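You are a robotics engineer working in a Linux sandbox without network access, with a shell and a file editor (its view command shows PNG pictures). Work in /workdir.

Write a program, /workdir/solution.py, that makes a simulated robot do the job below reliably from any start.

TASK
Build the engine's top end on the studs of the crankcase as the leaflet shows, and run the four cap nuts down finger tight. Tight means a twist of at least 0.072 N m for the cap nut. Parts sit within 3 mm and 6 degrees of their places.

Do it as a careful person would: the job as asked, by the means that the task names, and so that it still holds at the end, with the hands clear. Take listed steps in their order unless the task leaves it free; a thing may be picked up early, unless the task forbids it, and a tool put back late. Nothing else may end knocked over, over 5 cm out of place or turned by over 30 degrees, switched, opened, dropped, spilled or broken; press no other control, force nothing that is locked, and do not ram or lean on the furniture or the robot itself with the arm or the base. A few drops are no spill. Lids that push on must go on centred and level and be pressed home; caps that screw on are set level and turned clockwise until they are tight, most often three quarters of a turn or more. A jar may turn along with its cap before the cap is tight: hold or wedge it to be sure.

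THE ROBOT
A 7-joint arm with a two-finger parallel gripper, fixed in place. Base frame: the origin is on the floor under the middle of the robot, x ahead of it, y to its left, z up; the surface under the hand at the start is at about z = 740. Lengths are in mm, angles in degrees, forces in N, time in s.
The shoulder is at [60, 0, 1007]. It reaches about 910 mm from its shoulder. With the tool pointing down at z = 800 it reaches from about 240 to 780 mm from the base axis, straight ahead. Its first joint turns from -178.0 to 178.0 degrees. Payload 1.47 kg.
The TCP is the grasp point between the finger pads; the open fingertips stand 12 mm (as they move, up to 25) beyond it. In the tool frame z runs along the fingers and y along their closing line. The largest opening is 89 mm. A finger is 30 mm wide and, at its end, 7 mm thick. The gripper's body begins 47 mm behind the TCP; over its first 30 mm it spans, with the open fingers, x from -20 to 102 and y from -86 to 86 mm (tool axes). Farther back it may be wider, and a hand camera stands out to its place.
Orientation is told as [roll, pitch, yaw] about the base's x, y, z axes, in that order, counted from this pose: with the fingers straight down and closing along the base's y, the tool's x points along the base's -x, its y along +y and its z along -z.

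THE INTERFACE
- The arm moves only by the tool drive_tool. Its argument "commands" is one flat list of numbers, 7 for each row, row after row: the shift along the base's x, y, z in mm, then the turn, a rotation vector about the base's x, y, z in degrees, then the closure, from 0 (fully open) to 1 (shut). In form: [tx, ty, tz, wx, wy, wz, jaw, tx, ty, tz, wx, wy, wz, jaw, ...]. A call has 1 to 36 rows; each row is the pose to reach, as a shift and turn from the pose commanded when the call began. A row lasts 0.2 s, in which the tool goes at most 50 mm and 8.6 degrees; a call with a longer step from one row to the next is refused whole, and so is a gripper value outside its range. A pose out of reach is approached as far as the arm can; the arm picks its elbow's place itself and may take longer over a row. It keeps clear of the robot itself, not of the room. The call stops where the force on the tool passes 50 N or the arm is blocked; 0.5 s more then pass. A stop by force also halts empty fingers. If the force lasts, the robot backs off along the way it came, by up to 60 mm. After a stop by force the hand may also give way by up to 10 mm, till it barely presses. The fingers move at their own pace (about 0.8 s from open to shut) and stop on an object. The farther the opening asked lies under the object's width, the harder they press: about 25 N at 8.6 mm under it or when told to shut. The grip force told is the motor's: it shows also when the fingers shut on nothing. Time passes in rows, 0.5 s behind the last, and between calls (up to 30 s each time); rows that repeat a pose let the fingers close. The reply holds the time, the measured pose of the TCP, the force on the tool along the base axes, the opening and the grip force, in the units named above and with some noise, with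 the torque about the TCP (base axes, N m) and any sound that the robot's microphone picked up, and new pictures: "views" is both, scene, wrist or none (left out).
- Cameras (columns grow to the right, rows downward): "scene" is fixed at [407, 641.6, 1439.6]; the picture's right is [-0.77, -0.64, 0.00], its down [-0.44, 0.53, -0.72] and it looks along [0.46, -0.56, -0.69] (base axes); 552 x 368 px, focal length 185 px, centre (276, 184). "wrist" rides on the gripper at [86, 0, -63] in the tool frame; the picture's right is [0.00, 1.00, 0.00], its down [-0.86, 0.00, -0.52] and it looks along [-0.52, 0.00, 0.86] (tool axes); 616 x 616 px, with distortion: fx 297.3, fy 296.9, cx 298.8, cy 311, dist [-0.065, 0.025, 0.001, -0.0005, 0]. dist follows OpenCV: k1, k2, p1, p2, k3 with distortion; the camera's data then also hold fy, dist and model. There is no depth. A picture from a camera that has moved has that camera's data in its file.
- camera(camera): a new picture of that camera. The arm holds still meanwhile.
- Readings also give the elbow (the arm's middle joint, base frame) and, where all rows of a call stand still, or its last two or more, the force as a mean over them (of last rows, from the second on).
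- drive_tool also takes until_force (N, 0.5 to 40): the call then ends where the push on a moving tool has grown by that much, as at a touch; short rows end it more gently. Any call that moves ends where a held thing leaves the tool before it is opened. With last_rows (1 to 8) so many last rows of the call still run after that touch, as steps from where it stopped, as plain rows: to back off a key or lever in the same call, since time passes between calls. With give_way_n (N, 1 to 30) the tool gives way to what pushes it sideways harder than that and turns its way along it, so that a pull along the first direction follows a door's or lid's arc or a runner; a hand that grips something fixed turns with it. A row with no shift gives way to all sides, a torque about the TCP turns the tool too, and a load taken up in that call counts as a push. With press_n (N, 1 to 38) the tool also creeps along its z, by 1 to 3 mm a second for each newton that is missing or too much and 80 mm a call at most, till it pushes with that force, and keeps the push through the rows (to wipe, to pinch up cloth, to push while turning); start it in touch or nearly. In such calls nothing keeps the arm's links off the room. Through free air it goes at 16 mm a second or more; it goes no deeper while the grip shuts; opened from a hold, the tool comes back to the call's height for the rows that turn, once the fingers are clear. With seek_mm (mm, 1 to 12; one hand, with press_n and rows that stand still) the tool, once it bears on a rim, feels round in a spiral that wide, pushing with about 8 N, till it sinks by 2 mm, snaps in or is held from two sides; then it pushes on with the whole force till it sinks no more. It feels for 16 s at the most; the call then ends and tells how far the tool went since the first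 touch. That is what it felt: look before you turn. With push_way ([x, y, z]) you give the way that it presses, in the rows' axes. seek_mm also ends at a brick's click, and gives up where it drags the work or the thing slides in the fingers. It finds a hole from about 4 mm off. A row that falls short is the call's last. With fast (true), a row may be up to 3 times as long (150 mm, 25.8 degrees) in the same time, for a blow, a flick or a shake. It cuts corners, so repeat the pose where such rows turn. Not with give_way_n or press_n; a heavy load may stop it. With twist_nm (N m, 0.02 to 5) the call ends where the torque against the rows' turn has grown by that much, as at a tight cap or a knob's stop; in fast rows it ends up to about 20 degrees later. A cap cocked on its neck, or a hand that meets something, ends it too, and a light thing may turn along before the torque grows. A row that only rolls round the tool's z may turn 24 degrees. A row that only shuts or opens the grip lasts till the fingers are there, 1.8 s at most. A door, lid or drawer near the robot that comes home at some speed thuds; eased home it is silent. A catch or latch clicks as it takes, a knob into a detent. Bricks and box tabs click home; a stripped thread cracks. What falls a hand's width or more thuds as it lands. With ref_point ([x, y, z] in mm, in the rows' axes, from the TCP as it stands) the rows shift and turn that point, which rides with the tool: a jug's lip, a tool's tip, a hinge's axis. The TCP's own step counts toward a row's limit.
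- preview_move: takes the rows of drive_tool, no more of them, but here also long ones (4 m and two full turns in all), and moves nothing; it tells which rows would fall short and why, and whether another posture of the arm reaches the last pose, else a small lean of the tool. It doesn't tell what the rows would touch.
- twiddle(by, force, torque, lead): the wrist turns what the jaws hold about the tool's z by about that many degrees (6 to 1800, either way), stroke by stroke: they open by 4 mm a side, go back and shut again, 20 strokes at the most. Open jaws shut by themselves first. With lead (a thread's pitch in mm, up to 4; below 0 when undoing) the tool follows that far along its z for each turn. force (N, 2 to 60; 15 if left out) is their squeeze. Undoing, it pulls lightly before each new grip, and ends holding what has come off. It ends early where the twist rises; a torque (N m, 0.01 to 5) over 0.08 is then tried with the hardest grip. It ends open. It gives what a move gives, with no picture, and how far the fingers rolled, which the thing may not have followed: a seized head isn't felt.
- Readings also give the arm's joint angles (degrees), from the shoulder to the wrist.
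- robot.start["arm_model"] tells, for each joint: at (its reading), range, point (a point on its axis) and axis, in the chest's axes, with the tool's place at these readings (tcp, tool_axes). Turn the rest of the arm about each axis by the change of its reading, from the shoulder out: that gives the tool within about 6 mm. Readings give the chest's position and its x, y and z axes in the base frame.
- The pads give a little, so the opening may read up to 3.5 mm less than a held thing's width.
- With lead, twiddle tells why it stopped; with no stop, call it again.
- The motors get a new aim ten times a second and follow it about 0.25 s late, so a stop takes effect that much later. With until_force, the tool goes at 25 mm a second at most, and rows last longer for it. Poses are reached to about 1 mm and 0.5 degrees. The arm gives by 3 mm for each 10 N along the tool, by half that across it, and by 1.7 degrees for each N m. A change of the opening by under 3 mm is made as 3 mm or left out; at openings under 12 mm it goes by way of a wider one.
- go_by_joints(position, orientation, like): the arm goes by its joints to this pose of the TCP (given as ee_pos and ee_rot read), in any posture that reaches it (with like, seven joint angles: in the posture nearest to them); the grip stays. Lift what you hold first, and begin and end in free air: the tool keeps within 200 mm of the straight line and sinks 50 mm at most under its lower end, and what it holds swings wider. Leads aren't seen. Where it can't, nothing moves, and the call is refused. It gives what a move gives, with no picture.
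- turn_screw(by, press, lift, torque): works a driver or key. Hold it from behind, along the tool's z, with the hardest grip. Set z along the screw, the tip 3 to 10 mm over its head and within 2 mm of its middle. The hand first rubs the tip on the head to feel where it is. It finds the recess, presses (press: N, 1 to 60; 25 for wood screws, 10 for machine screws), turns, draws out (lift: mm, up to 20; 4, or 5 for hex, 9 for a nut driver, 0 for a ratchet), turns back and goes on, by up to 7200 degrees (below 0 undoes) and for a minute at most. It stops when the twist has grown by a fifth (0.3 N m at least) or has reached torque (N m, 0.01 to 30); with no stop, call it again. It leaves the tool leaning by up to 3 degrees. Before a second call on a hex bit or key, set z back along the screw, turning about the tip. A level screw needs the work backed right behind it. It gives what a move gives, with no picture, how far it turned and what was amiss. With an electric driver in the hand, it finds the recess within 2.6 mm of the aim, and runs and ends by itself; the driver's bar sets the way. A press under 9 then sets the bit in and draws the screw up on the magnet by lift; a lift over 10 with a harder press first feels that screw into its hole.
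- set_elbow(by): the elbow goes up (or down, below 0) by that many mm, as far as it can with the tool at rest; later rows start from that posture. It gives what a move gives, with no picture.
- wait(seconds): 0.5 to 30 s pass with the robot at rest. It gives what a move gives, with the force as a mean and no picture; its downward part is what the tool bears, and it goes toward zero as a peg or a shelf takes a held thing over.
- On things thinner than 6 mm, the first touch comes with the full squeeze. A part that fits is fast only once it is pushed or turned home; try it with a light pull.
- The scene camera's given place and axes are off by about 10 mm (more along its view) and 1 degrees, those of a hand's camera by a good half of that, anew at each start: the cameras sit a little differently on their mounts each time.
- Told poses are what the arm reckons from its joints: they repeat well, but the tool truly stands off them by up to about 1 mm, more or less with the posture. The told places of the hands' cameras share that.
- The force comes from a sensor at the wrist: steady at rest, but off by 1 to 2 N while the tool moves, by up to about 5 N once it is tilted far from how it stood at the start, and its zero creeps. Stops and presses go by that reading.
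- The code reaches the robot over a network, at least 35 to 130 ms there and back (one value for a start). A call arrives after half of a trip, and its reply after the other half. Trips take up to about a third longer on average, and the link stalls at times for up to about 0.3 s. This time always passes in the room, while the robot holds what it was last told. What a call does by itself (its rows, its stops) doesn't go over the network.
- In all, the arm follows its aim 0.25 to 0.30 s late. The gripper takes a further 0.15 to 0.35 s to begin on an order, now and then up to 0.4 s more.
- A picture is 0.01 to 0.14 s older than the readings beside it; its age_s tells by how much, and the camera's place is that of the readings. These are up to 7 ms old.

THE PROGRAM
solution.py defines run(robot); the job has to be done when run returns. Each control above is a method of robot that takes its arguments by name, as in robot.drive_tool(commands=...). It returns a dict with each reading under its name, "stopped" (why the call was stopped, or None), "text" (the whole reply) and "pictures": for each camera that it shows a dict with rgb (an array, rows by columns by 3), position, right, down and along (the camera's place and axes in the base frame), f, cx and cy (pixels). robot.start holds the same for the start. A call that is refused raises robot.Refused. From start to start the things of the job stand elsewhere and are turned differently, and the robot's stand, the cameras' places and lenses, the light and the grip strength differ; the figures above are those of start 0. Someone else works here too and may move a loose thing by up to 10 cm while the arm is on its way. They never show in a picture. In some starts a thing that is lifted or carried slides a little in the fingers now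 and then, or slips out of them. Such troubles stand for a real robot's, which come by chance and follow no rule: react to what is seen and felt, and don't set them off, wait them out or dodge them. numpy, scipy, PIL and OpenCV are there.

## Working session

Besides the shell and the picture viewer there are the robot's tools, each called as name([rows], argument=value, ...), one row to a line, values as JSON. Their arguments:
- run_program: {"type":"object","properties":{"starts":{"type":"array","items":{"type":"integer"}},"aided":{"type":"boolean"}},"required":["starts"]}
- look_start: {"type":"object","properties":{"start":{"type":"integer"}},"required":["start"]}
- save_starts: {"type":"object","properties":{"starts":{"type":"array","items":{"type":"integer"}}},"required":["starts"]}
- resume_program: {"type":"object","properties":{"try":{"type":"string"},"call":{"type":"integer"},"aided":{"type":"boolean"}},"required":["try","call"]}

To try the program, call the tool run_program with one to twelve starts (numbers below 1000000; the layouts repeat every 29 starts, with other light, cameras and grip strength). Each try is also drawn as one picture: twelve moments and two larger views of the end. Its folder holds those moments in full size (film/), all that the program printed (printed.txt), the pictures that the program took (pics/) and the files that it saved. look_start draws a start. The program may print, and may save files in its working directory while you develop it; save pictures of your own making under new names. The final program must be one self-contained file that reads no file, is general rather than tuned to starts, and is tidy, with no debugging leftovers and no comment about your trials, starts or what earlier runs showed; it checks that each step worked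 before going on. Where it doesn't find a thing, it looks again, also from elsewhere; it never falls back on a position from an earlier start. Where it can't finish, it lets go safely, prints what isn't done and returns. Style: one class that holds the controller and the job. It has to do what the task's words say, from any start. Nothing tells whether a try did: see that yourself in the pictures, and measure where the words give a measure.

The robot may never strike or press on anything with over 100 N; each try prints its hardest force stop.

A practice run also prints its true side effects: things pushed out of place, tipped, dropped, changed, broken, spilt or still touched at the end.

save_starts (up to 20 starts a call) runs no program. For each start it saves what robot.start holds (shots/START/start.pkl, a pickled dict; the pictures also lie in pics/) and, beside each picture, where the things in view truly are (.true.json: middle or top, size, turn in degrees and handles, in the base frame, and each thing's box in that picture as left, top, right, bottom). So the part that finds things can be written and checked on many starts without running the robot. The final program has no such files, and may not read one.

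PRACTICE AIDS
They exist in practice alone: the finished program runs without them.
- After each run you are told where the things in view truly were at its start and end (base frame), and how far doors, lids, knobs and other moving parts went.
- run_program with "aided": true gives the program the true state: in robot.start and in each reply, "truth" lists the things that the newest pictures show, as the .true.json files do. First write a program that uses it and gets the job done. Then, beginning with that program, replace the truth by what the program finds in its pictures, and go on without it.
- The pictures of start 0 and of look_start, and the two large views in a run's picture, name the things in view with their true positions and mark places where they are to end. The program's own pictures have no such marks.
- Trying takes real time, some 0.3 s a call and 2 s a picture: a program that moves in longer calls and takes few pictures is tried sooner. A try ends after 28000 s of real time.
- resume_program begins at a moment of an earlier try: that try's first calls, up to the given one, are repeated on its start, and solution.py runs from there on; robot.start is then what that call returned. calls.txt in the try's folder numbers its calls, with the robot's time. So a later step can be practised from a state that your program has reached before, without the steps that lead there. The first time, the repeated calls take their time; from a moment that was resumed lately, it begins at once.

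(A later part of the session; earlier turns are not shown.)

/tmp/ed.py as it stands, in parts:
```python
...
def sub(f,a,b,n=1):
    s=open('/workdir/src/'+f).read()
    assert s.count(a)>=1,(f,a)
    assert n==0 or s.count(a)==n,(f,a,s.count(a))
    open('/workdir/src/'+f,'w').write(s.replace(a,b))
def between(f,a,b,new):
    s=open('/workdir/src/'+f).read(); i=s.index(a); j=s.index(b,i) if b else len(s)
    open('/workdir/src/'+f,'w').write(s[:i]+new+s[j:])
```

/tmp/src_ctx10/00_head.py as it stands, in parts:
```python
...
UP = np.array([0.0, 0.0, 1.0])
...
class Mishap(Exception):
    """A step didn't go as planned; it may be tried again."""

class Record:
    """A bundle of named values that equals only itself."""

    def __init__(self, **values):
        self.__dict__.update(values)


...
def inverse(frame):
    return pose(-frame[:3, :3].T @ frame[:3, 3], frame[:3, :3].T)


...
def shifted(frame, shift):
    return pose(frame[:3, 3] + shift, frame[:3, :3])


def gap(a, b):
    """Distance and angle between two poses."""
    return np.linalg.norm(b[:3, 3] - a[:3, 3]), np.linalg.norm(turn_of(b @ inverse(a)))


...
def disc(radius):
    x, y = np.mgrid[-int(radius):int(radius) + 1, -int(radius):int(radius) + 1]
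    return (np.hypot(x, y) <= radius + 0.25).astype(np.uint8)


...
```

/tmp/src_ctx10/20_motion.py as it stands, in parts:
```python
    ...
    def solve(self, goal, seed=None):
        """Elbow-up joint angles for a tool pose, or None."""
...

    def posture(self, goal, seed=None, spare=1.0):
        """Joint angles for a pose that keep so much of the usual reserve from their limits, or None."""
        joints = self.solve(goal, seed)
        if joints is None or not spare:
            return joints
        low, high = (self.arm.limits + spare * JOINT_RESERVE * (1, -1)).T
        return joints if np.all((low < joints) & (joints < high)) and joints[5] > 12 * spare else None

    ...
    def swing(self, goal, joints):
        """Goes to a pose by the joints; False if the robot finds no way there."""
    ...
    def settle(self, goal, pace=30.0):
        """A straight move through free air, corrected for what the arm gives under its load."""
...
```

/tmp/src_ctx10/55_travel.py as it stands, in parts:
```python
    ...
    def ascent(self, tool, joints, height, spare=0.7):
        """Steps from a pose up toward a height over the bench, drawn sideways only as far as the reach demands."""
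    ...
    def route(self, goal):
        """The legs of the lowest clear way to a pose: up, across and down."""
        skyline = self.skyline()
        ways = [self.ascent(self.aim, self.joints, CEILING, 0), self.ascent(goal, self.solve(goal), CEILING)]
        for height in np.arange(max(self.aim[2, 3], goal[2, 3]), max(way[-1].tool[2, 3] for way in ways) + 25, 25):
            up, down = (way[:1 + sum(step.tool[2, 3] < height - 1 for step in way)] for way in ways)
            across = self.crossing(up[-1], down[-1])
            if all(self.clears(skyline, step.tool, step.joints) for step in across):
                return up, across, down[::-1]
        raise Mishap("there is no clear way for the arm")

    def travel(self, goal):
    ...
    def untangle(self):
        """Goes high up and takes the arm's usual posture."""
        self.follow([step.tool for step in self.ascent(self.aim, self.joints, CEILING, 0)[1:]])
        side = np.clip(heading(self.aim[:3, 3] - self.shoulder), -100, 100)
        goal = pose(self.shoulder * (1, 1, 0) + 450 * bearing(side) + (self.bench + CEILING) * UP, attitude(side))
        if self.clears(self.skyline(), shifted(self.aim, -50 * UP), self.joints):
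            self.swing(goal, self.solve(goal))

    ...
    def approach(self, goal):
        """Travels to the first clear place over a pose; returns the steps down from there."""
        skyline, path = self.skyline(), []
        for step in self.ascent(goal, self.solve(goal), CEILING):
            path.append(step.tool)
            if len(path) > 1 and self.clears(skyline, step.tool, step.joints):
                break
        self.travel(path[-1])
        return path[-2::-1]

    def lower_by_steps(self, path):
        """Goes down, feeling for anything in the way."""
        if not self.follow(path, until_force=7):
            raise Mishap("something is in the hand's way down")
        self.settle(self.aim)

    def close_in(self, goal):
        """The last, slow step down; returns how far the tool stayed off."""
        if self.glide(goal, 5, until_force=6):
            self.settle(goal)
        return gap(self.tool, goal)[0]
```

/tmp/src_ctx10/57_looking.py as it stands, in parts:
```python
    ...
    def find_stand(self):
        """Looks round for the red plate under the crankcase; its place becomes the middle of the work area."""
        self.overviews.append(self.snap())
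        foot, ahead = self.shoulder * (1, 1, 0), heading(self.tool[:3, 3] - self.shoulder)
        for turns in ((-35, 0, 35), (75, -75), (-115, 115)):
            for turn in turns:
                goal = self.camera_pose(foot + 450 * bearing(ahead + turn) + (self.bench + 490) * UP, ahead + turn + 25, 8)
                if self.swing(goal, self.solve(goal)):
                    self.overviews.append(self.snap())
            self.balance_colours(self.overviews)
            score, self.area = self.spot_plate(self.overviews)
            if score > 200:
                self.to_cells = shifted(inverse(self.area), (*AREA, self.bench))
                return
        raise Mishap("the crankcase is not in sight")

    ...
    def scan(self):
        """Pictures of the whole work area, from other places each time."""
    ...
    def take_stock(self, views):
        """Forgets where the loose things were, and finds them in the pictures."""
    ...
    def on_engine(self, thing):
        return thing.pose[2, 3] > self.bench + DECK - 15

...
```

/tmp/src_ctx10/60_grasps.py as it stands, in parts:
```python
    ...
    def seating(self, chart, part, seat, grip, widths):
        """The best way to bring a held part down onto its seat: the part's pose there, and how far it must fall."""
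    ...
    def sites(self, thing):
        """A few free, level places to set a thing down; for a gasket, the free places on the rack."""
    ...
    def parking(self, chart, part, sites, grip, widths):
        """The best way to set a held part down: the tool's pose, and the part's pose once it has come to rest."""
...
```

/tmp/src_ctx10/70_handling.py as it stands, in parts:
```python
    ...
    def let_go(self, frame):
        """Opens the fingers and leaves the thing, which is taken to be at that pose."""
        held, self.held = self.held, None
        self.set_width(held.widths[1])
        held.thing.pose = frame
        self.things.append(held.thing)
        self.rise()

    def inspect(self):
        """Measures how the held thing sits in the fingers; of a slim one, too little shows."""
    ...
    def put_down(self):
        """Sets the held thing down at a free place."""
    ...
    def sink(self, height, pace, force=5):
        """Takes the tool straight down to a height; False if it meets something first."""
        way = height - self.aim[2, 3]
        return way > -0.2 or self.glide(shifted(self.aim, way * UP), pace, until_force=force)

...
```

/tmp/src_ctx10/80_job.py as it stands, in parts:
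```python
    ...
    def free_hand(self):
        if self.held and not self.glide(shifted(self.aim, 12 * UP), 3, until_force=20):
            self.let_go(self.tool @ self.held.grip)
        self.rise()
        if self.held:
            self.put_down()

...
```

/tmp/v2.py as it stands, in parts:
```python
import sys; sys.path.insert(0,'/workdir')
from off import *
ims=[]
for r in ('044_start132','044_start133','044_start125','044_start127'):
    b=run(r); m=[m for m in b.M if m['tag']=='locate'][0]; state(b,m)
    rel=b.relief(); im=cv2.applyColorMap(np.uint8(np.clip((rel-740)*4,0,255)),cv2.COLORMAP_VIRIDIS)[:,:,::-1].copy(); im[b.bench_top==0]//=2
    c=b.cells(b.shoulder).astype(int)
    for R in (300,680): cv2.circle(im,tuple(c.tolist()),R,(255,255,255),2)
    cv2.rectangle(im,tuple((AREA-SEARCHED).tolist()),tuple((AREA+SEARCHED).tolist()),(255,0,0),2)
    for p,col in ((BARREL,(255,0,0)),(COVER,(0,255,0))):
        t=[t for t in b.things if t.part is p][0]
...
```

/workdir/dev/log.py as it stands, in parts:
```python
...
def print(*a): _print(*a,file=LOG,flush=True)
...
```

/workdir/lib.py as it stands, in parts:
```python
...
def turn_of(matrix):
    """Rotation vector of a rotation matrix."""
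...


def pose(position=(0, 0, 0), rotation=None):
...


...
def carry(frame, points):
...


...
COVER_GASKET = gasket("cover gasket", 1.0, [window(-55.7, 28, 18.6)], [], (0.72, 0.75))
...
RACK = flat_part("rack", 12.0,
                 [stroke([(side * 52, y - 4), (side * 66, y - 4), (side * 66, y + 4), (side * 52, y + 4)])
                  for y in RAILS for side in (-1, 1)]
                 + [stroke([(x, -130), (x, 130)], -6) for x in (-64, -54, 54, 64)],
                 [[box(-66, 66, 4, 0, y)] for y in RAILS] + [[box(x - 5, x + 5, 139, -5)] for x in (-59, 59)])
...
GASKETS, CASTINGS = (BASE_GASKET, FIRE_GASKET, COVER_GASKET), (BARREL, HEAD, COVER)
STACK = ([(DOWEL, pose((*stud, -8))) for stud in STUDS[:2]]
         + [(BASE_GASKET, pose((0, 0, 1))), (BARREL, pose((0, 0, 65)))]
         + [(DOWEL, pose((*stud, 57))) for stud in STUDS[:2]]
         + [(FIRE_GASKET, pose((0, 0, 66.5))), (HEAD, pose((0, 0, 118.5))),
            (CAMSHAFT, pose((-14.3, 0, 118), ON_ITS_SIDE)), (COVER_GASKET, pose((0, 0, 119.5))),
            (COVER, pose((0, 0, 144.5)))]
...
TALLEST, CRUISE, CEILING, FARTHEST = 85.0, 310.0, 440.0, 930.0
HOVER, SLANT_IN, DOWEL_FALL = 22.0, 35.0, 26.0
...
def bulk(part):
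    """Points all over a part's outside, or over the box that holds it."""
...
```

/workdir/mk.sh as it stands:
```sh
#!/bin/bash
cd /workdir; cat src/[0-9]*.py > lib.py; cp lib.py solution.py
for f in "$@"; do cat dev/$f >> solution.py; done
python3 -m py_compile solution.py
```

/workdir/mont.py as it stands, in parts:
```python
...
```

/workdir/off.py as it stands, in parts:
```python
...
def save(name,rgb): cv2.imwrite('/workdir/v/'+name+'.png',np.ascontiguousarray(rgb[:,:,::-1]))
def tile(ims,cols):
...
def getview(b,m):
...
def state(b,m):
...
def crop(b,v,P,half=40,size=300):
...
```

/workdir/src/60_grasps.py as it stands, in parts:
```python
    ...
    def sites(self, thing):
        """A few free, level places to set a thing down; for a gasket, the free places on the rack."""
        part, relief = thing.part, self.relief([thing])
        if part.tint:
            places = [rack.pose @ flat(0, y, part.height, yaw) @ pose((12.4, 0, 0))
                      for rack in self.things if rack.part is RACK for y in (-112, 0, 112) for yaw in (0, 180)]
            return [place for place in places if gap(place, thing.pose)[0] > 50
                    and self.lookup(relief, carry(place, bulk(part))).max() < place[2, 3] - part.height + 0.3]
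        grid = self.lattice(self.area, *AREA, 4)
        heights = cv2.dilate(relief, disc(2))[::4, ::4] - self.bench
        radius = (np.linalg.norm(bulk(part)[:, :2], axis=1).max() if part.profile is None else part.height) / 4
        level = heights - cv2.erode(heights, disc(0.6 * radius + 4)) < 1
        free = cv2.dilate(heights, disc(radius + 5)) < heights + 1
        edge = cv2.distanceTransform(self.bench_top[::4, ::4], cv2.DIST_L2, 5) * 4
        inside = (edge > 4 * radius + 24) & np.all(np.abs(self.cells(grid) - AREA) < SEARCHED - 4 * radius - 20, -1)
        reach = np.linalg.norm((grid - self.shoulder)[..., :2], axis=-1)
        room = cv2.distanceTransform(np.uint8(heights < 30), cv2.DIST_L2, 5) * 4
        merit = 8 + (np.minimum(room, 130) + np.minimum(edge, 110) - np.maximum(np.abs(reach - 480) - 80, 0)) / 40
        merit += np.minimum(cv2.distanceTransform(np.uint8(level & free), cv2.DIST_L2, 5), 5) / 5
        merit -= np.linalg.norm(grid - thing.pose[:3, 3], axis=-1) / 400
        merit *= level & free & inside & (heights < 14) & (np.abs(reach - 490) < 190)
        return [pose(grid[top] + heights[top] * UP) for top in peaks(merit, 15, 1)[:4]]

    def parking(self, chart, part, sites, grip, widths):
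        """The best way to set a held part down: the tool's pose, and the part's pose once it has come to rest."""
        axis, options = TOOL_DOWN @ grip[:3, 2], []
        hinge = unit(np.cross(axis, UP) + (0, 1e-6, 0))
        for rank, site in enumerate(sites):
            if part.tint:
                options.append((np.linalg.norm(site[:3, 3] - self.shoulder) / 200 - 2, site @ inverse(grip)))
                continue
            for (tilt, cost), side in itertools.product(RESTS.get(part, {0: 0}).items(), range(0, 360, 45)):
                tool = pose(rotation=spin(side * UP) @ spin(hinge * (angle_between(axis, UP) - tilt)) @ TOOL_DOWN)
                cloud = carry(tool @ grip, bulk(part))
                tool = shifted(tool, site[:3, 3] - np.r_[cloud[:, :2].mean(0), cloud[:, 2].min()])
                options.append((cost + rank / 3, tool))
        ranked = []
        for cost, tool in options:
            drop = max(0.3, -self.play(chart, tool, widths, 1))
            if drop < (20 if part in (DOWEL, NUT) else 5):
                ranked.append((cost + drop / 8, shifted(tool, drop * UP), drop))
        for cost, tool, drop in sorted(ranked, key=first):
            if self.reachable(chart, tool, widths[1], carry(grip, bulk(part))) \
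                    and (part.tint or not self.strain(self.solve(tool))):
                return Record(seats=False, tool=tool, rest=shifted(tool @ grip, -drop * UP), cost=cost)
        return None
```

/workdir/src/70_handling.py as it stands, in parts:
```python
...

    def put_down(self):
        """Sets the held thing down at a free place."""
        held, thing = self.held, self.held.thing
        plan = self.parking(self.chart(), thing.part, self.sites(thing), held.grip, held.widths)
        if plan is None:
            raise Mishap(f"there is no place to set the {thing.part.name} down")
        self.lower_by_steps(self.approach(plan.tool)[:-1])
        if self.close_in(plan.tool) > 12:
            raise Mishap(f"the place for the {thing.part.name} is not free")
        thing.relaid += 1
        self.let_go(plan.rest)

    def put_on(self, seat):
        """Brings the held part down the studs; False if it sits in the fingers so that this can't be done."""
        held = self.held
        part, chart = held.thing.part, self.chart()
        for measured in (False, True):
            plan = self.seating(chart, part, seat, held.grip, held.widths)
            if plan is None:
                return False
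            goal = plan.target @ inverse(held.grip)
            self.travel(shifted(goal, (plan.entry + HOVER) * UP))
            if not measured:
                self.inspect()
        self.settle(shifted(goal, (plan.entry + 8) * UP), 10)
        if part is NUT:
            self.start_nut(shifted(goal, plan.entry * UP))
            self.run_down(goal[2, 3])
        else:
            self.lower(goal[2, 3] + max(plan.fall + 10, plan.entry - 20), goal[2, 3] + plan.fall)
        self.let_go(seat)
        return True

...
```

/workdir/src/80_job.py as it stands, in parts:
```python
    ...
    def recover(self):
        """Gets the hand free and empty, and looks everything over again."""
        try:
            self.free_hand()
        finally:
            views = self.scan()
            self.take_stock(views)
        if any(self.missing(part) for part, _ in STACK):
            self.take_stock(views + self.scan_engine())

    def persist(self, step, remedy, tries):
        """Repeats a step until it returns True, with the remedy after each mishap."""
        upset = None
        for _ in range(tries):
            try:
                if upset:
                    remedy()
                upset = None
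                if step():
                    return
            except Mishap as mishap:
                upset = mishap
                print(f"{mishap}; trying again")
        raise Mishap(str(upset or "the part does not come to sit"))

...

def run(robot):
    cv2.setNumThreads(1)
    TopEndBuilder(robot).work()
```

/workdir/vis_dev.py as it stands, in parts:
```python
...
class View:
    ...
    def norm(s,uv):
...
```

```bash
cd /workdir && cat > /tmp/e1.py <<'EOF'
import sys
sys.path.insert(0,'/tmp')
from ed import *
H='src/70_handling.py'
between(H,'''    def put_down(self):''','''        self.settle(shifted(goal, (plan.entry + 8) * UP), 10)''','''    def put_down(self):
        """Sets the held thing down at a free place or, if there is none, where it was taken from."""
        held, thing = self.held, self.held.thing
        plan = self.parking(self.chart(), thing.part, self.sites(thing), held.grip, held.widths)
        if plan is None and self.on_engine(thing):
            raise Mishap(f"there is no place to set the {thing.part.name} down")
        tool, rest = (plan.tool, plan.rest) if plan else (thing.pose @ inverse(held.grip), thing.pose)
        self.failed.append(tool)
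        self.lower_by_steps(self.approach(tool)[:-1])
        if self.close_in(tool) > 12:
            raise Mishap(f"the place for the {thing.part.name} is not free")
        self.failed.pop()
        thing.relaid += 1
        self.let_go(rest)

    def put_on(self, seat):
        """Brings the held part down the studs; False if it sits in the fingers so that this can't be done."""
        held = self.held
        part, chart, taken = held.thing.part, self.chart(), held.grip
        if plan := self.seating(chart, part, seat, taken, held.widths):
            self.travel(shifted(plan.target @ inverse(taken), (plan.entry + HOVER) * UP))
            self.inspect()
            as_taken = np.all(np.less(gap(taken, held.grip), 3))
            plan = self.seating(chart, part, seat, held.grip, held.widths) or as_taken and plan
        if not plan:
            return False
        goal = plan.target @ inverse(held.grip)
        self.travel(shifted(goal, (plan.entry + HOVER) * UP))
''')
G='src/60_grasps.py'
sub(G,'''        radius = (np.linalg.norm(bulk(part)[:, :2], axis=1).max() if part.profile is None else part.height) / 4
        level = heights - cv2.erode(heights, disc(0.6 * radius + 4)) < 1
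        free = cv2.dilate(heights, disc(radius + 5)) < heights + 1
''','''        radius = (np.hypot(*np.ptp(bulk(part), axis=0)[:2]) / 2 if part in CASTINGS else part.height) / 4
        level = heights - cv2.erode(heights, disc(0.6 * radius + 4)) < 1
        free = cv2.dilate(heights, disc(radius + (0 if part in CASTINGS else 5))) < heights + 1
''')
sub(G,'''                ranked.append((cost + drop / 8, shifted(tool, drop * UP), drop))''',
'''                cost += drop / 8 + 3 * sum(gap(tool, old)[0] < 30 for old in self.failed)
                ranked.append((cost, shifted(tool, drop * UP), drop))''')
J='src/80_job.py'
sub(J,'''        try:
            self.free_hand()
        finally:
            views = self.scan()
            self.take_stock(views)
''','''        self.free_hand()
        views = self.scan()
        self.take_stock(views)
''')
sub(J,'''            except Mishap as mishap:
                upset = mishap''','''            except SETBACKS as mishap:
                upset = mishap''')
between(J,'''        except Mishap as mishap:
            left =''','''

def run(robot):''','''        except Exception as trouble:
            left = ", ".join(part.name for part, _ in STACK[len(self.built):])
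            print(f"Stopped: {trouble}. " + (f"Not fitted: {left}." if left else "The cap nuts are not all checked."))
            if self.engine is not None:
                self.withdraw()

    def withdraw(self):
        """Leaves the hand empty and clear; a thing that has no better place is set down right under it."""
        with contextlib.suppress(*SETBACKS):
            self.free_hand()
        with contextlib.suppress(*SETBACKS):
            if self.held:
                self.sink(self.bench + 20, 5)
                self.let_go(self.tool @ self.held.grip)
''')
sub('src/00_head.py','''class Record:''','''SETBACKS = (Mishap, ValueError, cv2.error)


class Record:''')
M='src/20_motion.py'
sub(M,'''    def posture(self, goal''','''    def joints_for(self, goal):
        if (joints := self.solve(goal)) is None:
            raise Mishap("a place is out of the arm's reach")
        return joints

    def posture(self, goal''')
T='src/55_travel.py'
sub(T,'self.ascent(goal, self.solve(goal), CEILING)]','self.ascent(goal, self.joints_for(goal), CEILING)]')
sub(T,'self.swing(goal, self.solve(goal))','self.swing(goal, self.joints_for(goal))')
sub(T,'for step in self.ascent(goal, self.solve(goal), CEILING):','for step in self.ascent(goal, self.joints_for(goal), CEILING):')
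sub('src/57_looking.py','if self.swing(goal, self.solve(goal)):','if (joints := self.solve(goal)) is not None and self.swing(goal, joints):')
EOF
python3 /tmp/e1.py && ./mk.sh log.py && cat /tmp/ed.py && cat /tmp/v2.py && cat off.py | head -120 && cat dev/log.py dev/restore.py
```

```text
Traceback (most recent call last):
  File "/tmp/e1.py", line 5, in <module>
    between(H,'''    def put_down(self):''','''        self.settle(shifted(goal, (plan.entry + 8) * UP), 10)''','''    def put_down(self):
    ~~~~~~~^^^^^^^^^^^^^^^^^^^^^^^^^^^^^^^^^^^^^^^^^^^^^^^^^^^^^^^^^^^^^^^^^^^^^^^^^^^^^^^^^^^^^^^^^^^^^^^^^^^^^^^^^^^^^^^^^^^^^^^^^^^^^^^
  File "/tmp/ed.py", line 8, in between
    s=open('/workdir/src/'+f).read(); i=s.index(a); j=s.index(b,i) if b else len(s)
      ~~~~^^^^^^^^^^^^^^^^^^^
FileNotFoundError: [Errno 2] No such file or directory: '/workdir/src/src/70_handling.py'
```

```bash
cd /workdir && sed -i "s#'src/#'#g" /tmp/e1.py && python3 /tmp/e1.py && ./mk.sh log.py && cat /tmp/ed.py && cat /tmp/v2.py && cat off.py | head -120 && cat dev/log.py dev/restore.py
```

```text
import re
def sub(f,a,b,n=1):
    s=open('/workdir/src/'+f).read()
    assert s.count(a)>=1,(f,a)
    assert n==0 or s.count(a)==n,(f,a,s.count(a))
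    open('/workdir/src/'+f,'w').write(s.replace(a,b))
def between(f,a,b,new):
    s=open('/workdir/src/'+f).read(); i=s.index(a); j=s.index(b,i) if b else len(s)
    open('/workdir/src/'+f,'w').write(s[:i]+new+s[j:])
import sys; sys.path.insert(0,'/workdir')
from off import *
ims=[]
for r in ('044_start132','044_start133','044_start125','044_start127'):
    b=run(r); m=[m for m in b.M if m['tag']=='locate'][0]; state(b,m)
    rel=b.relief(); im=cv2.applyColorMap(np.uint8(np.clip((rel-740)*4,0,255)),cv2.COLORMAP_VIRIDIS)[:,:,::-1].copy(); im[b.bench_top==0]//=2
    c=b.cells(b.shoulder).astype(int)
    for R in (300,680): cv2.circle(im,tuple(c.tolist()),R,(255,255,255),2)
    cv2.rectangle(im,tuple((AREA-SEARCHED).tolist()),tuple((AREA+SEARCHED).tolist()),(255,0,0),2)
    for p,col in ((BARREL,(255,0,0)),(COVER,(0,255,0))):
        t=[t for t in b.things if t.part is p][0]
        for s in b.sites(t): cv2.circle(im,tuple(b.cells(s[:3,3]).astype(int).tolist()),12,col,3)
    ims.append(cv2.resize(im[::-1],None,fx=.5,fy=.5,interpolation=cv2.INTER_AREA))
save('v2',tile(ims,2))
import pickle,glob,sys,time,importlib
from lib import *
import lib
def _setarea(s,k,v):
    object.__setattr__(s,k,v)
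    if k=='area' and v is not None: object.__setattr__(s,'to_cells',shifted(inverse(v),(*AREA,740.)))
TopEndBuilder.__setattr__=_setarea
def mkview(b,rgb,**k):
    v=b.develop(b.expose(rgb,**k)); v.rgb=rgb; return v
np.set_printoptions(precision=2,suppress=True,linewidth=200)
from mont import mont
def load(n):
    f=sorted(glob.glob('/workdir/runs/*_start%d/survey.pk'%n))[-1]
    D=pickle.load(open(f,'rb'))
    class R: start=D['start']; Refused=RuntimeError
    b=TopEndBuilder(R); b.mount=D['mount']; b.told_axes=D['told_axes']; b.V=D['V']; b.TR=D['TR']; b.E=D['E']; b.m0=D['m0']
    b.V=[mkview(b,v.rgb,lens=v.lens,dist=v.dist,told=v.told,tool=v.tool,width=v.width) for v in b.V]
    b.balance_colours(b.V[4:])
    return b
def have(): return sorted({int(f.split('start')[1].split('/')[0]) for f in glob.glob('/workdir/runs/*/survey.pk')})
def save(name,rgb): cv2.imwrite('/workdir/v/'+name+'.png',np.ascontiguousarray(rgb[:,:,::-1]))
def tile(ims,cols):
    ims=list(ims)
    h=max(i.shape[0] for i in ims); w=max(i.shape[1] for i in ims)
    ims=[np.pad(i,((0,h-i.shape[0]),(0,w-i.shape[1]),(0,0))) for i in ims]
    while len(ims)%cols: ims.append(np.zeros_like(ims[0]))
    return np.vstack([np.hstack(ims[k:k+cols]) for k in range(0,len(ims),cols)])
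def oldview(b,f):
    D=pickle.load(open(f,'rb')); p=D['pic']
    told=Rotation.from_matrix(np.array([p['right'],p['down'],p['along']]).T).as_matrix()
    tool=pose(D['ee_pos'],Rotation.from_euler('xyz',D['ee_rot'],degrees=True).as_matrix()@TOOL_DOWN)
    lens=np.array([[p['f'],0,p['cx']],[0,p['fy'],p['cy']],[0,0,1]])
    return b.develop(Record(rgb=np.ascontiguousarray(p['rgb']),lens=lens,dist=np.array(p['dist'],float),told=pose(tool[:3,3],told),tool=tool,width=D['width']))
def rect(b,v,F,hx,hy,step=.2,grid=10):
    P=b.lattice(F,hx,hy,step); im=b.sample(v.rgb,b.project(v,P),cv2.INTER_CUBIC).copy()
    if grid:
        for x in np.arange(-(hx//grid)*grid,hx,grid):
            for y in np.arange(-(hy//grid)*grid,hy,grid): cv2.circle(im,(int(round((x+hx)/step)),int(round((y+hy)/step))),2 if x or y else 4,(0,255,255),-1)
    return im[::-1]
def draw(b,v,P,im=None,col=(255,0,255),sc=1):
    im=cv2.resize(v.rgb,None,fx=sc,fy=sc,interpolation=cv2.INTER_CUBIC) if im is None else im
    for p in b.project(v,P):
        cv2.circle(im,tuple(np.round(((p+.5)*sc-.5)*16).astype(int).tolist()),12,col,-1,cv2.LINE_AA,4)
    return im
NAMES={'base gasket':(BASE_GASKET,12.4),'fire ring gasket':(FIRE_GASKET,12.4),'cover gasket':(COVER_GASKET,12.4),'new cylinder barrel':(BARREL,7.9),'new cylinder head':(HEAD,7.9),'finned cam cover':(COVER,12.4)}
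def truepose(t):
    return flat(*t['centre'][:2],t['foot_top_z'][1],t['yaw'])@pose((NAMES[t['name']][1],0,0))
class Plot:
    def __init__(s,x0,x1,y0,y1,w=500,h=400,g=.2):
        s.r=(x0,x1,y0,y1); s.im=np.full((h,w,3),255,np.uint8); s.w,s.h=w,h
        for x in np.arange(np.ceil(x0/g)*g,x1,g): a=s.p(x,y0); cv2.line(s.im,(a[0],0),(a[0],h),(220,)*3); cv2.putText(s.im,'%.1f'%x,(a[0],h-3),0,.35,(0,0,0))
        for y in np.arange(np.ceil(y0/g)*g,y1,g): a=s.p(x0,y); cv2.line(s.im,(0,a[1]),(w,a[1]),(220,)*3); cv2.putText(s.im,'%.1f'%y,(0,a[1]),0,.35,(0,0,0))
    def p(s,x,y): x0,x1,y0,y1=s.r; return int((x-x0)/(x1-x0)*s.w),int((y1-y)/(y1-y0)*s.h)
    def dots(s,X,Y,c):
        for x,y in zip(X,Y): cv2.circle(s.im,s.p(x,y),1,c,-1)
PARTS={'base gasket':BASE_GASKET,'fire ring gasket':FIRE_GASKET,'cover gasket':COVER_GASKET,'new cylinder barrel':BARREL,'new cylinder head':HEAD,'finned cam cover':COVER,'hollow dowel':DOWEL,'cap nut':NUT,'new camshaft':CAMSHAFT,'dowel block':BLOCK,'gasket rest':RACK}
def truecentre(b,t):
    if t.part.profile is not None: return b.middle(t.part,t.pose)
    off={BARREL.name:7.9,HEAD.name:7.9,BLOCK.name:0,RACK.name:0}.get(t.part.name,12.4)
    return carry(t.pose,(-off,0,-t.part.height/2))
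def compare(b,t,TR):
    c=truecentre(b,t); T=[q for q in TR if PARTS.get(q['name']) is t.part]
    if not T: return None,None
    q=min(T,key=lambda q:np.linalg.norm(q['centre']-c)); return c-q['centre'],q
BY={p.name:p for p in list(PARTS.values())+[CRANKCASE,DRUMS]}
def run(name):
    d=sorted(glob.glob('/workdir/runs/%s'%name))[-1]
    D=pickle.load(open(d+'/meta.pk','rb'))
    class R: start=D['start']; Refused=RuntimeError
    b=TopEndBuilder(R); b.mount,b.told_axes,b.area,b.engine=D['mount'],D['told_axes'],D['area'],D['engine']; b.M=D['meta']; b.dir=d
    for m,f in zip(b.M,sorted(glob.glob(d+'/pics/*_wrist.png'),key=lambda f:int(f.split('/')[-1].split('_')[0]))[1:]): m['file']=f
    b.ground,b.bench_top=pickle.load(open(d+'/ground.pk','rb'))
    b.balance_colours([getview(b,m) for m in b.M[:12]])
    return b
def getview(b,m):
    f=m['file']
    v=mkview(b,np.ascontiguousarray(cv2.imread(f)[:,:,::-1]),lens=m['lens'],dist=m['dist'],told=m['told'],tool=m['tool'],width=m['width']); v.n=m['n']; return v
def state(b,m):
    b.things=[Record(part=BY[k],pose=p,relaid=0) for k,p,_ in m['things']]; b.built=[t for t,(_,_,x) in zip(b.things,m['things']) if x]
    b.built=[t for t in b.built if t.part is not CRANKCASE]
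    if not any(t.part is DRUMS for t in b.things): b.things.append(Record(part=DRUMS,pose=b.engine))
    b.drums=[t for t in b.things if t.part is DRUMS][0]
    b.tool=b.aim=m['tool']; b.joints=m['joints']; b.width=m['width']
def crop(b,v,P,half=40,size=300):
    c=b.project(v,np.asarray(P,float)); st=v.lens[0,0]/carry(inverse(v.eye),P)[2]*2*half/size
    px=c+st*(np.moveaxis(np.mgrid[:size,:size][::-1],0,-1)-size/2)
    im=b.sample(v.rgb,px,cv2.INTER_CUBIC).copy()
    def dots(Q,col=(255,0,255)):
        for p in (b.project(v,Q)-c)/st+size/2: cv2.circle(im,tuple(np.round(p*16).astype(int).tolist()),10,col,-1,cv2.LINE_AA,4)
    return im,dots


import pickle, time, traceback, json, os, sys
T0=time.time()
LOG=open("log.txt","w")
_print=print
np.set_printoptions(precision=1,suppress=True,linewidth=200)
def print(*a): _print(*a,file=LOG,flush=True)
class Spy:
    def __init__(s,robot): s.r=robot; s.start=robot.start; s.Refused=robot.Refused; s.n=0; s.calls=open('moves.txt','w')
    def __getattr__(s,name):
        f=getattr(s.r,name)
        def g(**k):
            s.n+=1; r=f(**k); o={a:b for a,b in k.items() if a!='commands'}
            _print(s.n,name,len(k.get('commands',[]))//7,o,'t',r.get('t'),r.get('ee_pos'),r.get('ee_rot'),'F',r.get('mean force',r.get('wrist_force')),'w',r.get('gripper_width'),r.get('gripper_force'),'q',r.get('joint angles'),file=s.calls,flush=True)
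            snd=[(a,b) for a,b in r.items() if 'sound' in a and b]
            if r.get('stopped') or snd or 'seek_mm' in k or name=='twiddle':
                extra={a:b for a,b in r.items() if a not in ('t','ee_pos','ee_rot','wrist_force','ft_torque','gripper_width','gripper_force','joint angles','elbow','text','pictures','truth','stopped','mean force') and not a.startswith('chest')}
                print('      #%d %s z%.1f F%s w%.1f'%(s.n,name[:5],r['ee_pos'][2],r['wrist_force'],r['gripper_width']),str(r.get('stopped'))[:150],extra or '')
                _print(r['text'],file=s.calls,flush=True)
            return r
        return g
TRUE={BASE_GASKET:('base gasket',12.4),FIRE_GASKET:('fire ring gasket',12.4),COVER_GASKET:('cover gasket',12.4),BARREL:('new cylinder barrel',7.9),HEAD:('new cylinder head',7.9),COVER:('finned cam cover',12.4),DOWEL:('hollow dowel',0),NUT:('cap nut',0),CAMSHAFT:('new camshaft',0),BLOCK:('dowel block',0),RACK:('gasket rest',0)}
class Dev(TopEndBuilder):
    tag=''
    def __init__(s,robot):
        s.meta=[]; s.truth=[]
        super().__init__(Spy(robot))
    def say(s,*a): print('%4.0f'%s.reply['t'],*a)
    def snap(s):
        v=super().snap(); s.truth=s.reply.get('truth') or []; v.n=s.robot.n
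        s.meta.append(dict(n=s.robot.n,tag=s.tag,told=v.told,tool=v.tool,width=v.width,lens=v.lens,dist=v.dist,truth=s.truth,joints=s.joints,
             held=s.held and (s.held.thing.part.name,s.held.grip),things=[(t.part.name,t.pose,t in s.built) for t in s.things],info=getattr(s,'info',None)))
        s.dump(); return v
    def dump(s):
        pickle.dump(dict(meta=s.meta,mount=s.mount,told_axes=s.told_axes,area=s.area,engine=s.engine,start={k:v for k,v in s.robot.start.items() if k!='pictures'}),open('meta.pk','wb'))
    def err(s,part,F):
        if part not in TRUE: return ''
        name,off=TRUE[part]; c=s.middle(part,F) if part.profile is not None else carry(F,(-off,0,-part.height/2))
        T=[t for t in s.truth if t['name']==name]
        if not T: return ''
        t=min(T,key=lambda t:np.linalg.norm(c-t['centre']))
        return 'true-est %s tilt %s/%.0f'%(s.engine[:3,:3].T@(t['centre']-c),t.get('tilt'),angle_between(F[:3,2],UP))+(' yaw %.1f'%wrap(t['yaw']-heading(F[:3,0] if part.profile is None else F[:3,2])) if part not in(DOWEL,NUT) else '')
    def where(s,t): return '%s %s r%.0f'%(t.part.name,np.round(carry(inverse(s.area),t.pose[:3,3])).astype(int).tolist(),np.linalg.norm((t.pose[:3,3]-s.shoulder)[:2]))
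    def survey(s):
        s.tag='survey'; super().survey(); s.say('engine',s.engine[:3,3],round(heading(s.engine[:3,0]),2)); return True
    def calibrate(s,V):
        n=super().calibrate(V); s.say('cal',n); return n
    def take_stock(s,V):
        super().take_stock(V); s.say('stock',' '.join('%s%.2f'%(t.part.name[0]+t.part.name[-1],t.score) for t in s.things if t not in s.built and hasattr(t,'score')))
        pickle.dump((s.ground,s.bench_top),open('ground.pk','wb'))
    def scan(s):
        s.tag='scan'; return super().scan()
    def locate(s,t):
        s.tag='locate'; s.info=(t.part.name,t.pose); old=t.pose; super().locate(t); s.say('  locate',s.where(t),'moved %.1f'%gap(old,t.pose)[0],s.err(t.part,t.pose))
    def take(s,t,g):
        s.tag='confirm'; s.info=(t.part.name,t.pose)
        s.say('  take',t.part.name,'lean %.0f roll %.0f open %.0f cost %.1f'%(-np.degrees(np.arcsin(g.tool[2,0])),np.degrees(np.arcsin(g.tool[2,1])),g.opening,g.cost),'seat' if g.seats else 'PARK','TUCKED' if abs(g.start[2,3]-g.tool[2,3]-25)>.01 else '')
        super().take(t,g); s.say('  held w%.1f'%s.width)
    def weigh(s,V,p,g,r):
        t=super().weigh(V,p,g,r)
        if s.tag=='confirm': s.say('  confirm %.2f'%t.score,s.middle(p,t.pose)-s.middle(p,g),s.err(p,g))
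        return t
    def find_fitted(s,V,p,seat):
        sc,F=super().find_fitted(V,p,seat); s.say('  fitted %.2f'%sc,s.engine[:3,:3].T@(s.middle(p,F)-s.middle(p,seat)),'tilt %.1f'%angle_between(F[:3,2],seat[:3,2])); return sc,F
    def dragging(s,t):
        T,d=super().dragging(t); s.say('  DRAG',s.where(t),d,T[2,:2]); return T,d
    def shut_in(s,t):
        r=super().shut_in(t)
        if r: s.say('shut in',s.where(t))
        return r
    def swing(s,g,q):
        r=super().swing(g,q)
        if not r: s.say('  swing refused')
        return r
    def inspect(s):
        s.tag='inspect'; g=s.held.grip; p=s.held.thing.part
        if p.profile is not None and s.width<40: s.snap()
        super().inspect(); h=s.held.grip
        s.say('  inspect',h[:3,3]-g[:3,3],turn_of(h@inverse(g)),s.err(p,s.tool@h))
    def lower(s,e,h):
        super().lower(e,h); s.say('  lowered to %+.1f'%(s.tool[2,3]-h),s.force)
    def put_down(s):
        t=s.held.thing; super().put_down(); s.say('  parked',s.where(t))
    def examine(s,p,seat):
        s.tag='sits'; s.info=(p.name,seat); r=super().examine(p,seat); s.say('  examined',None if r is None else s.sits(Record(part=p,pose=r),seat),s.err(p,seat)); return r
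    def rub(s,rows,press,*a,**k):
        p=carry(inverse(s.engine),s.tool[:3,3]); super().rub(rows,press,*a,**k); s.say('  rubbed',p,'->',carry(inverse(s.engine),s.tool[:3,3]),s.force)
    def roll_out(s,t,T,pinch,stroke):
        s.say('  ROLL',carry(inverse(s.engine),t.pose[:3,3]),carry(inverse(s.engine),T[:3,3]),np.linalg.norm(stroke).round(1)); super().roll_out(t,T,pinch,stroke)
    def shake_down(s,t,seat):
        s.say('  SHAKE'); super().shake_down(t,seat)
    def pressing(s,t,seat):
        T=super().pressing(t,seat); s.say('  pressing z %.1f lean %.0f'%(T[2,3],-np.degrees(np.arcsin(T[2,0])))); return T
    def run_down(s,h):
        super().run_down(h); s.say('  tight at %+.1f'%(s.tool[2,3]-h))
    def recheck_nuts(s):
        s.say('== recheck #%d'%s.robot.n); super().recheck_nuts()
    def install(s,p,seat):
        s.say('==',p.name,'#%d'%s.robot.n,'real %.0f'%(time.time()-T0)); super().install(p,seat)
def run(robot):
    t0=time.time(); cv2.setNumThreads(1)
    try: Dev(robot).work()
    except Exception: print(traceback.format_exc())
    print('real',round(time.time()-t0),'cpu',round(time.process_time()),'MB',__import__('resource').getrusage(0).ru_maxrss//1024)

def restore(b,name,n):
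    D=pickle.load(open('/workdir/runs/%s/meta.pk'%name,'rb')); b.mount,b.told_axes,b.area,b.engine=D['mount'],D['told_axes'],D['area'],D['engine']
    b.arm=TopEndBuilder(Record(start=D['start'])).arm; b.shoulder=b.arm.points[0]
    b.to_cells=shifted(inverse(b.area),(*AREA,740.))
    b.ground,b.bench_top=pickle.load(open('/workdir/runs/%s/ground.pk'%name,'rb')); BY={p.name:p for p in list(TRUE)+[CRANKCASE,DRUMS]}
    m=[m for m in D['meta'] if m['n']<=n][-1]; b.things=[Record(part=BY[k],pose=p,relaid=0) for k,p,_ in m['things']]; b.built=[t for t,(_,_,x) in zip(b.things,m['things']) if x and t.part is not CRANKCASE]
    if not any(t.part is DRUMS for t in b.things): b.things.append(Record(part=DRUMS,pose=b.engine))
    b.drums=[t for t in b.things if t.part is DRUMS][0]
    pickle.dump((b.ground,b.bench_top),open('ground.pk','wb')); b.jaw=1-b.width/FULL_OPEN; b.scans=1; b.snap(); b.balance_colours([b.expose(cv2.imread(f)[:,:,::-1]) for f in sorted(__import__('glob').glob('/workdir/runs/%s/pics/*_wrist.png'%name))[4:12]])
def which(robot,runs):
    import glob
    for f in sorted(glob.glob('/workdir/runs/%s_start*/meta.pk'%runs)):
        if np.allclose(pickle.load(open(f,'rb'))['start']['ee_pos'],robot.start['ee_pos'],atol=.5): return f.split('/')[-2]
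```

```bash
cd /workdir && cat > /tmp/g1.py <<'EOF'
import sys; sys.path.insert(0,'/workdir')
from off import *
b=run('044_start125')
ms=[m for m in b.M if m['n'] in (627,629)]
state(b,ms[-1]); ims=[]
g=[t for t in b.things if t.part is COVER_GASKET][0]; rack=[t for t in b.things if t.part is RACK][0]
print(carry(inverse(rack.pose),g.pose[:3,3]),turn_of(inverse(rack.pose)@g.pose))
for m in ms:
    v=getview(b,m); im,d=crop(b,v,g.pose[:3,3],110,600); d(carry(g.pose,g.part.lines[:,:3])); d(carry(rack.pose,RACK.lines[:,:3]),(0,255,0)); ims.append(im)
    print([t for t in m['truth'] if t['name']=='cover gasket'])
save('g1',tile(ims,2))
EOF
python3 /tmp/g1.py; cat /tmp/sl.py | head -40; python3 /tmp/sl.py | tail -70
```

```text
[-43.96 -84.36  -2.8 ] [   5.1     0.65 -175.19]
[{'name': 'cover gasket', 'centre': [214.0, 665.0, 748.0], 'size': [101.0, 74.0, 1.0], 'yaw': -40.0, 'tilt': 6, 'foot_top_z': [742.0, 754.0]}]
[{'name': 'cover gasket', 'centre': [214.0, 665.0, 748.0], 'size': [101.0, 74.0, 1.0], 'yaw': -40.0, 'tilt': 6, 'foot_top_z': [742.0, 754.0]}]
import glob,re
for f in sorted(glob.glob('/workdir/runs/0[34]*/log.txt')):
    L=open(f).read().split('\n')
    for i,l in enumerate(L):
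        m=re.match(r'the (.*) has left the fingers',l)
        if m and m[1] not in('dowel','cap nut'):
            z=[re.search(r'z([\d.]+)',x)[1] for x in L[max(0,i-3):i] if 'left the tool' in x]
            nx=[x for x in L[i:i+40] if re.search(r'(locate %s \[|examined)'%m[1],x)][:1]
            pv=[x for x in L[:i] if 'locate %s ['%m[1] in x][-1:]
            print(f.split('/')[-2],m[1],z,re.search(r'\[.*?\]',pv[0])[0] if pv else '','->',re.sub(r' +',' ',nx[0])[:120] if nx else '')
033_start1 head ['827.0'] [247, 104, 53] ->  975 locate head [248, 107, 53] r701 moved 0.3 true-est [-0.6 0.2 -1. ] tilt 0/0 yaw -0.0
033_start8 fire ring gasket ['797.6'] [-243, -54, 14] ->  733 locate fire ring gasket [-246, -53, 14] r525 moved 1.4 true-est [-0.1 -0.5 0. ] tilt 0/0 yaw 0.1
042_start89 head ['1020.8'] [251, -23, 52] ->  878 locate head [251, -27, 51] r473 moved 0.9 true-est [ 0.6 -0.7 0.9] tilt 0/0 yaw 0.5
042_start90 base gasket ['985.2'] [-237, -123, 13] ->  612 examined True true-est [-7.6 8.1 39.5] tilt 47/0 yaw 11.0
044_start118 cover gasket ['1040.6'] [-239, 97, 13] -> 1230 examined True true-est [ 0.5 -0.9 0. ] tilt 0/0 yaw 0.1
044_start125 cover gasket ['1041.1'] [-231, 76, 13] -> 1291 locate cover gasket [-199, 47, 8] r677 moved 0.3 true-est [-0. -0.1 -0.3] tilt 6/5 yaw -0.4
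044_start130 fire ring gasket ['901.4'] [-241, -41, 13] ->  737 locate fire ring gasket [-233, -40, 13] r743 moved 1.0 true-est [-0.2 -0.5 0.7] tilt 0/0 yaw -0.2
044_start130 cover ['1052.2'] [105, 192, 25] -> 1163 locate cover [61, 144, 25] r647 moved 0.5 true-est [-0. -0. -0.2] tilt 0/0 yaw -0.0
044_start133 barrel ['1013.6'] [304, -167, 76] ->  883 examined None true-est [ -54.1 -151.2 -68. ] tilt 90/0 yaw -177.0
```

View /workdir/v/g1.png

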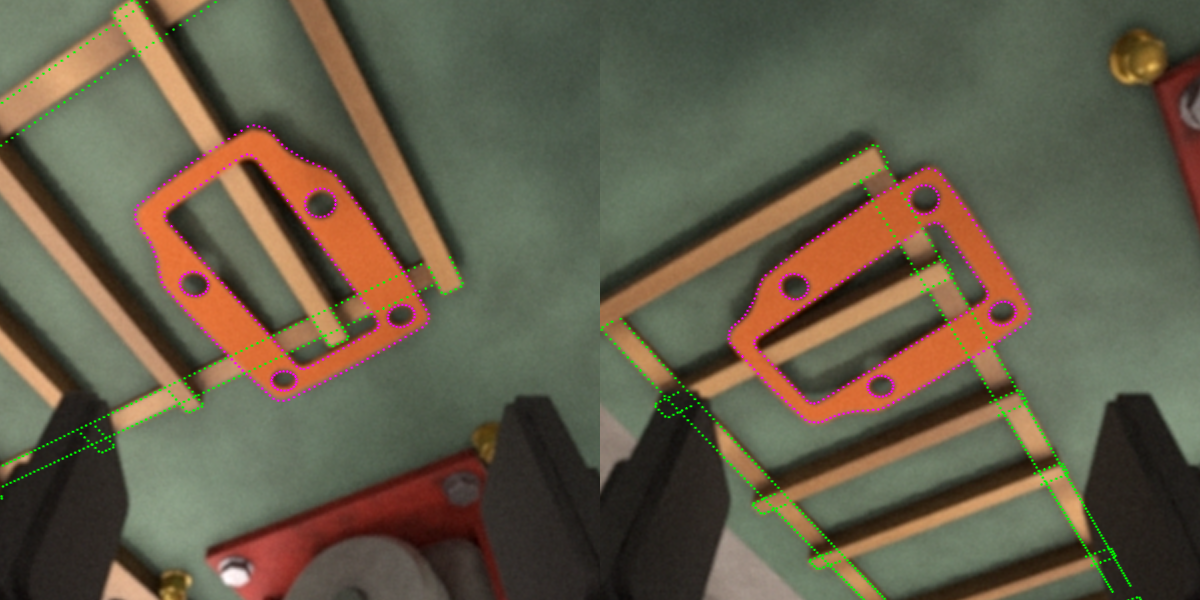

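```bash
cd /workdir && grep -h "take .*gasket" runs/044*/log.txt | awk '{$1="";print}' | sed 's/ring //' | sort | uniq -c | sort -k3,3 -k12n | head -40; cat /tmp/feas.py; cat par.sh
```

```text
      1  take base gasket lean 35 roll 0 open 84 cost 3.3 seat
      1  take base gasket lean 35 roll -0 open 84 cost 3.4 seat
      1  take base gasket lean 35 roll 0 open 84 cost 3.4 seat
      1  take base gasket lean 35 roll -0 open 84 cost 3.5 seat
      1  take base gasket lean 35 roll 0 open 84 cost 3.5 seat
      1  take base gasket lean 35 roll -0 open 84 cost 3.6 seat
      2  take base gasket lean 35 roll 0 open 84 cost 3.6 seat
      1  take base gasket lean -45 roll -0 open 84 cost 4.9 seat
      1  take base gasket lean -45 roll 0 open 84 cost 6.6 seat
      1  take base gasket lean -45 roll 0 open 84 cost 7.7 seat
      1  take cover gasket lean -0 roll 0 open 84 cost 1.7 seat
      1  take cover gasket lean -0 roll -1 open 84 cost 1.9 seat
      1  take cover gasket lean 0 roll -0 open 84 cost 1.9 seat
      1  take cover gasket lean 0 roll 0 open 84 cost 1.9 seat
      2  take cover gasket lean -0 roll 1 open 84 cost 1.9 seat
      1  take cover gasket lean -0 roll 1 open 84 cost 2.0 seat
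      1  take cover gasket lean -45 roll 0 open 20 cost 9.8 seat
      1  take cover gasket lean -46 roll 0 open 20 cost 9.9 seat
      1  take cover gasket lean -36 roll 0 open 20 cost 10.6 seat
      1  take fire gasket lean -45 roll -0 open 84 cost 3.3 seat
      1  take fire gasket lean -45 roll 0 open 84 cost 3.4 seat
      2  take fire gasket lean -45 roll -0 open 84 cost 3.4 seat
      1  take fire gasket lean -0 roll -0 open 84 cost 8.2 seat
      1  take fire gasket lean -0 roll 0 open 84 cost 8.3 seat
      1  take fire gasket lean 0 roll 0 open 84 cost 8.3 seat
      1  take fire gasket lean 0 roll 0 open 84 cost 8.4 seat
      1  take fire gasket lean 0 roll -0 open 84 cost 8.5 seat
      1  take fire gasket lean 39 roll -0 open 23 cost 22.1 seat
      1  take fire gasket lean -45 roll 0 open 23 cost 22.2 seat
import sys; sys.path.insert(0,'/workdir'); sys.path.insert(0,'/tmp')
from off import *
np.set_printoptions(precision=1,suppress=True,linewidth=200)
P={p.name:p for p in list(PARTS.values())+[CRANKCASE]}
def full(n):
    b=load(n); b.area=b.E
    T,b.ground,b.bench_top=pickle.load(open('/tmp/full%d.pk'%n,'rb'))
    b.things=[Record(part=P[k],pose=p,relaid=0) for k,p in T]; b.engine=b.things[0].pose; b.built=[]; b.drums=Record(part=DRUMS,pose=b.engine); b.things.append(b.drums)
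    for t in b.things:
        if t.part is CAMSHAFT: t.pose[2,3]+=1.5
        if t.part is NUT:
            d,q=compare(b,t,b.TR)
            if q['tilt']<20: t.pose=pose(np.r_[q['centre'][:2],q['foot_top_z'][0]])
    return b
class Sim(TopEndBuilder):
    def locate(s,t): pass
    def recover(s): pass
    def survey(s): return True
    def free_hand(s): pass
    def take(s,t,g):
        lean,roll=np.degrees(np.arcsin(g.tool[2,:2])); s.g=g; s.t=t
        s.out+=' %s%.0f%s/%.1f'%(t.part.name[0]+t.part.name[-1],-lean+0,'r%.0f'%roll if abs(roll)>4 else '',g.cost)
    def put_on(s,seat): s.t.pose=seat; return True
    def examine(s,p,seat): return seat
    def recheck_nuts(s): pass
    def install(s,p,seat):
        if not s.built: s.out+=' ||'
        super().install(p,seat)
    def put_down(b):
        t,g=b.t,b.g
        pl=b.parking(b.chart([t]),t.part,b.sites(t),g.grip,g.widths); t.relaid+=1; F=pl.rest
        if t.part in(NUT,DOWEL):
            tl=angle_between(F[:3,2],UP); b.out+='P%.0f'%tl; z=carry(F,bulk(t.part))[:,2].min()
            F=pose(np.r_[F[:2,3],z]) if tl<40 else pose(np.r_[F[:2,3],z+7.6],spin(UP*heading(F[:3,2]))@spin((0,98,0)))
        else: b.out+='P'
        t.pose=F
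    def roll_out(s,t,T,pinch,stroke):
        s.out+=' [ROLL]'; t.pose=shifted(t.pose,pinch-3*unit(pinch)+stroke/2)
    def drag(s,t):
        t0=time.time(); tool,shift=s.dragging(t); lean,roll=np.degrees(np.arcsin(tool[2,:2]))
        s.out+=' [DRAG %s %s by %s lean %.0f roll %.0f %.0fs]'%(t.part.name,carry(inverse(s.area),t.pose[:3,3]),s.area[:3,:3].T@shift,-lean,roll,time.time()-t0); t.pose=shifted(t.pose,shift)
        t.pose[2,3]+=s.lookup(s.relief([t]),t.pose[:3,3])-carry(t.pose,bulk(t.part))[:,2].min()
if __name__=='__main__':
  for n in map(int,sys.argv[1:]):
    b=full(n); b.__class__=Sim; b.out='%2d r%3.0f|'%(n,np.linalg.norm((b.engine[:3,3]-b.shoulder)[:2])); t0=time.time()
    import io
    with contextlib.redirect_stdout(io.StringIO()) as o: b.work()
    print(b.out,'%.0fs'%(time.time()-t0),o.getvalue().replace('The top end is built and its four cap nuts are tight.','').strip()[:300],flush=True)
par () 
{ 
    ( python3 "$@" 0 1 2 3 4 5 6 7 > /tmp/o1 2>&1 & python3 "$@" 8 10 12 14 16 17 18 19 > /tmp/o2 2>&1;
    wait );
    cat /tmp/o1 /tmp/o2
}
```

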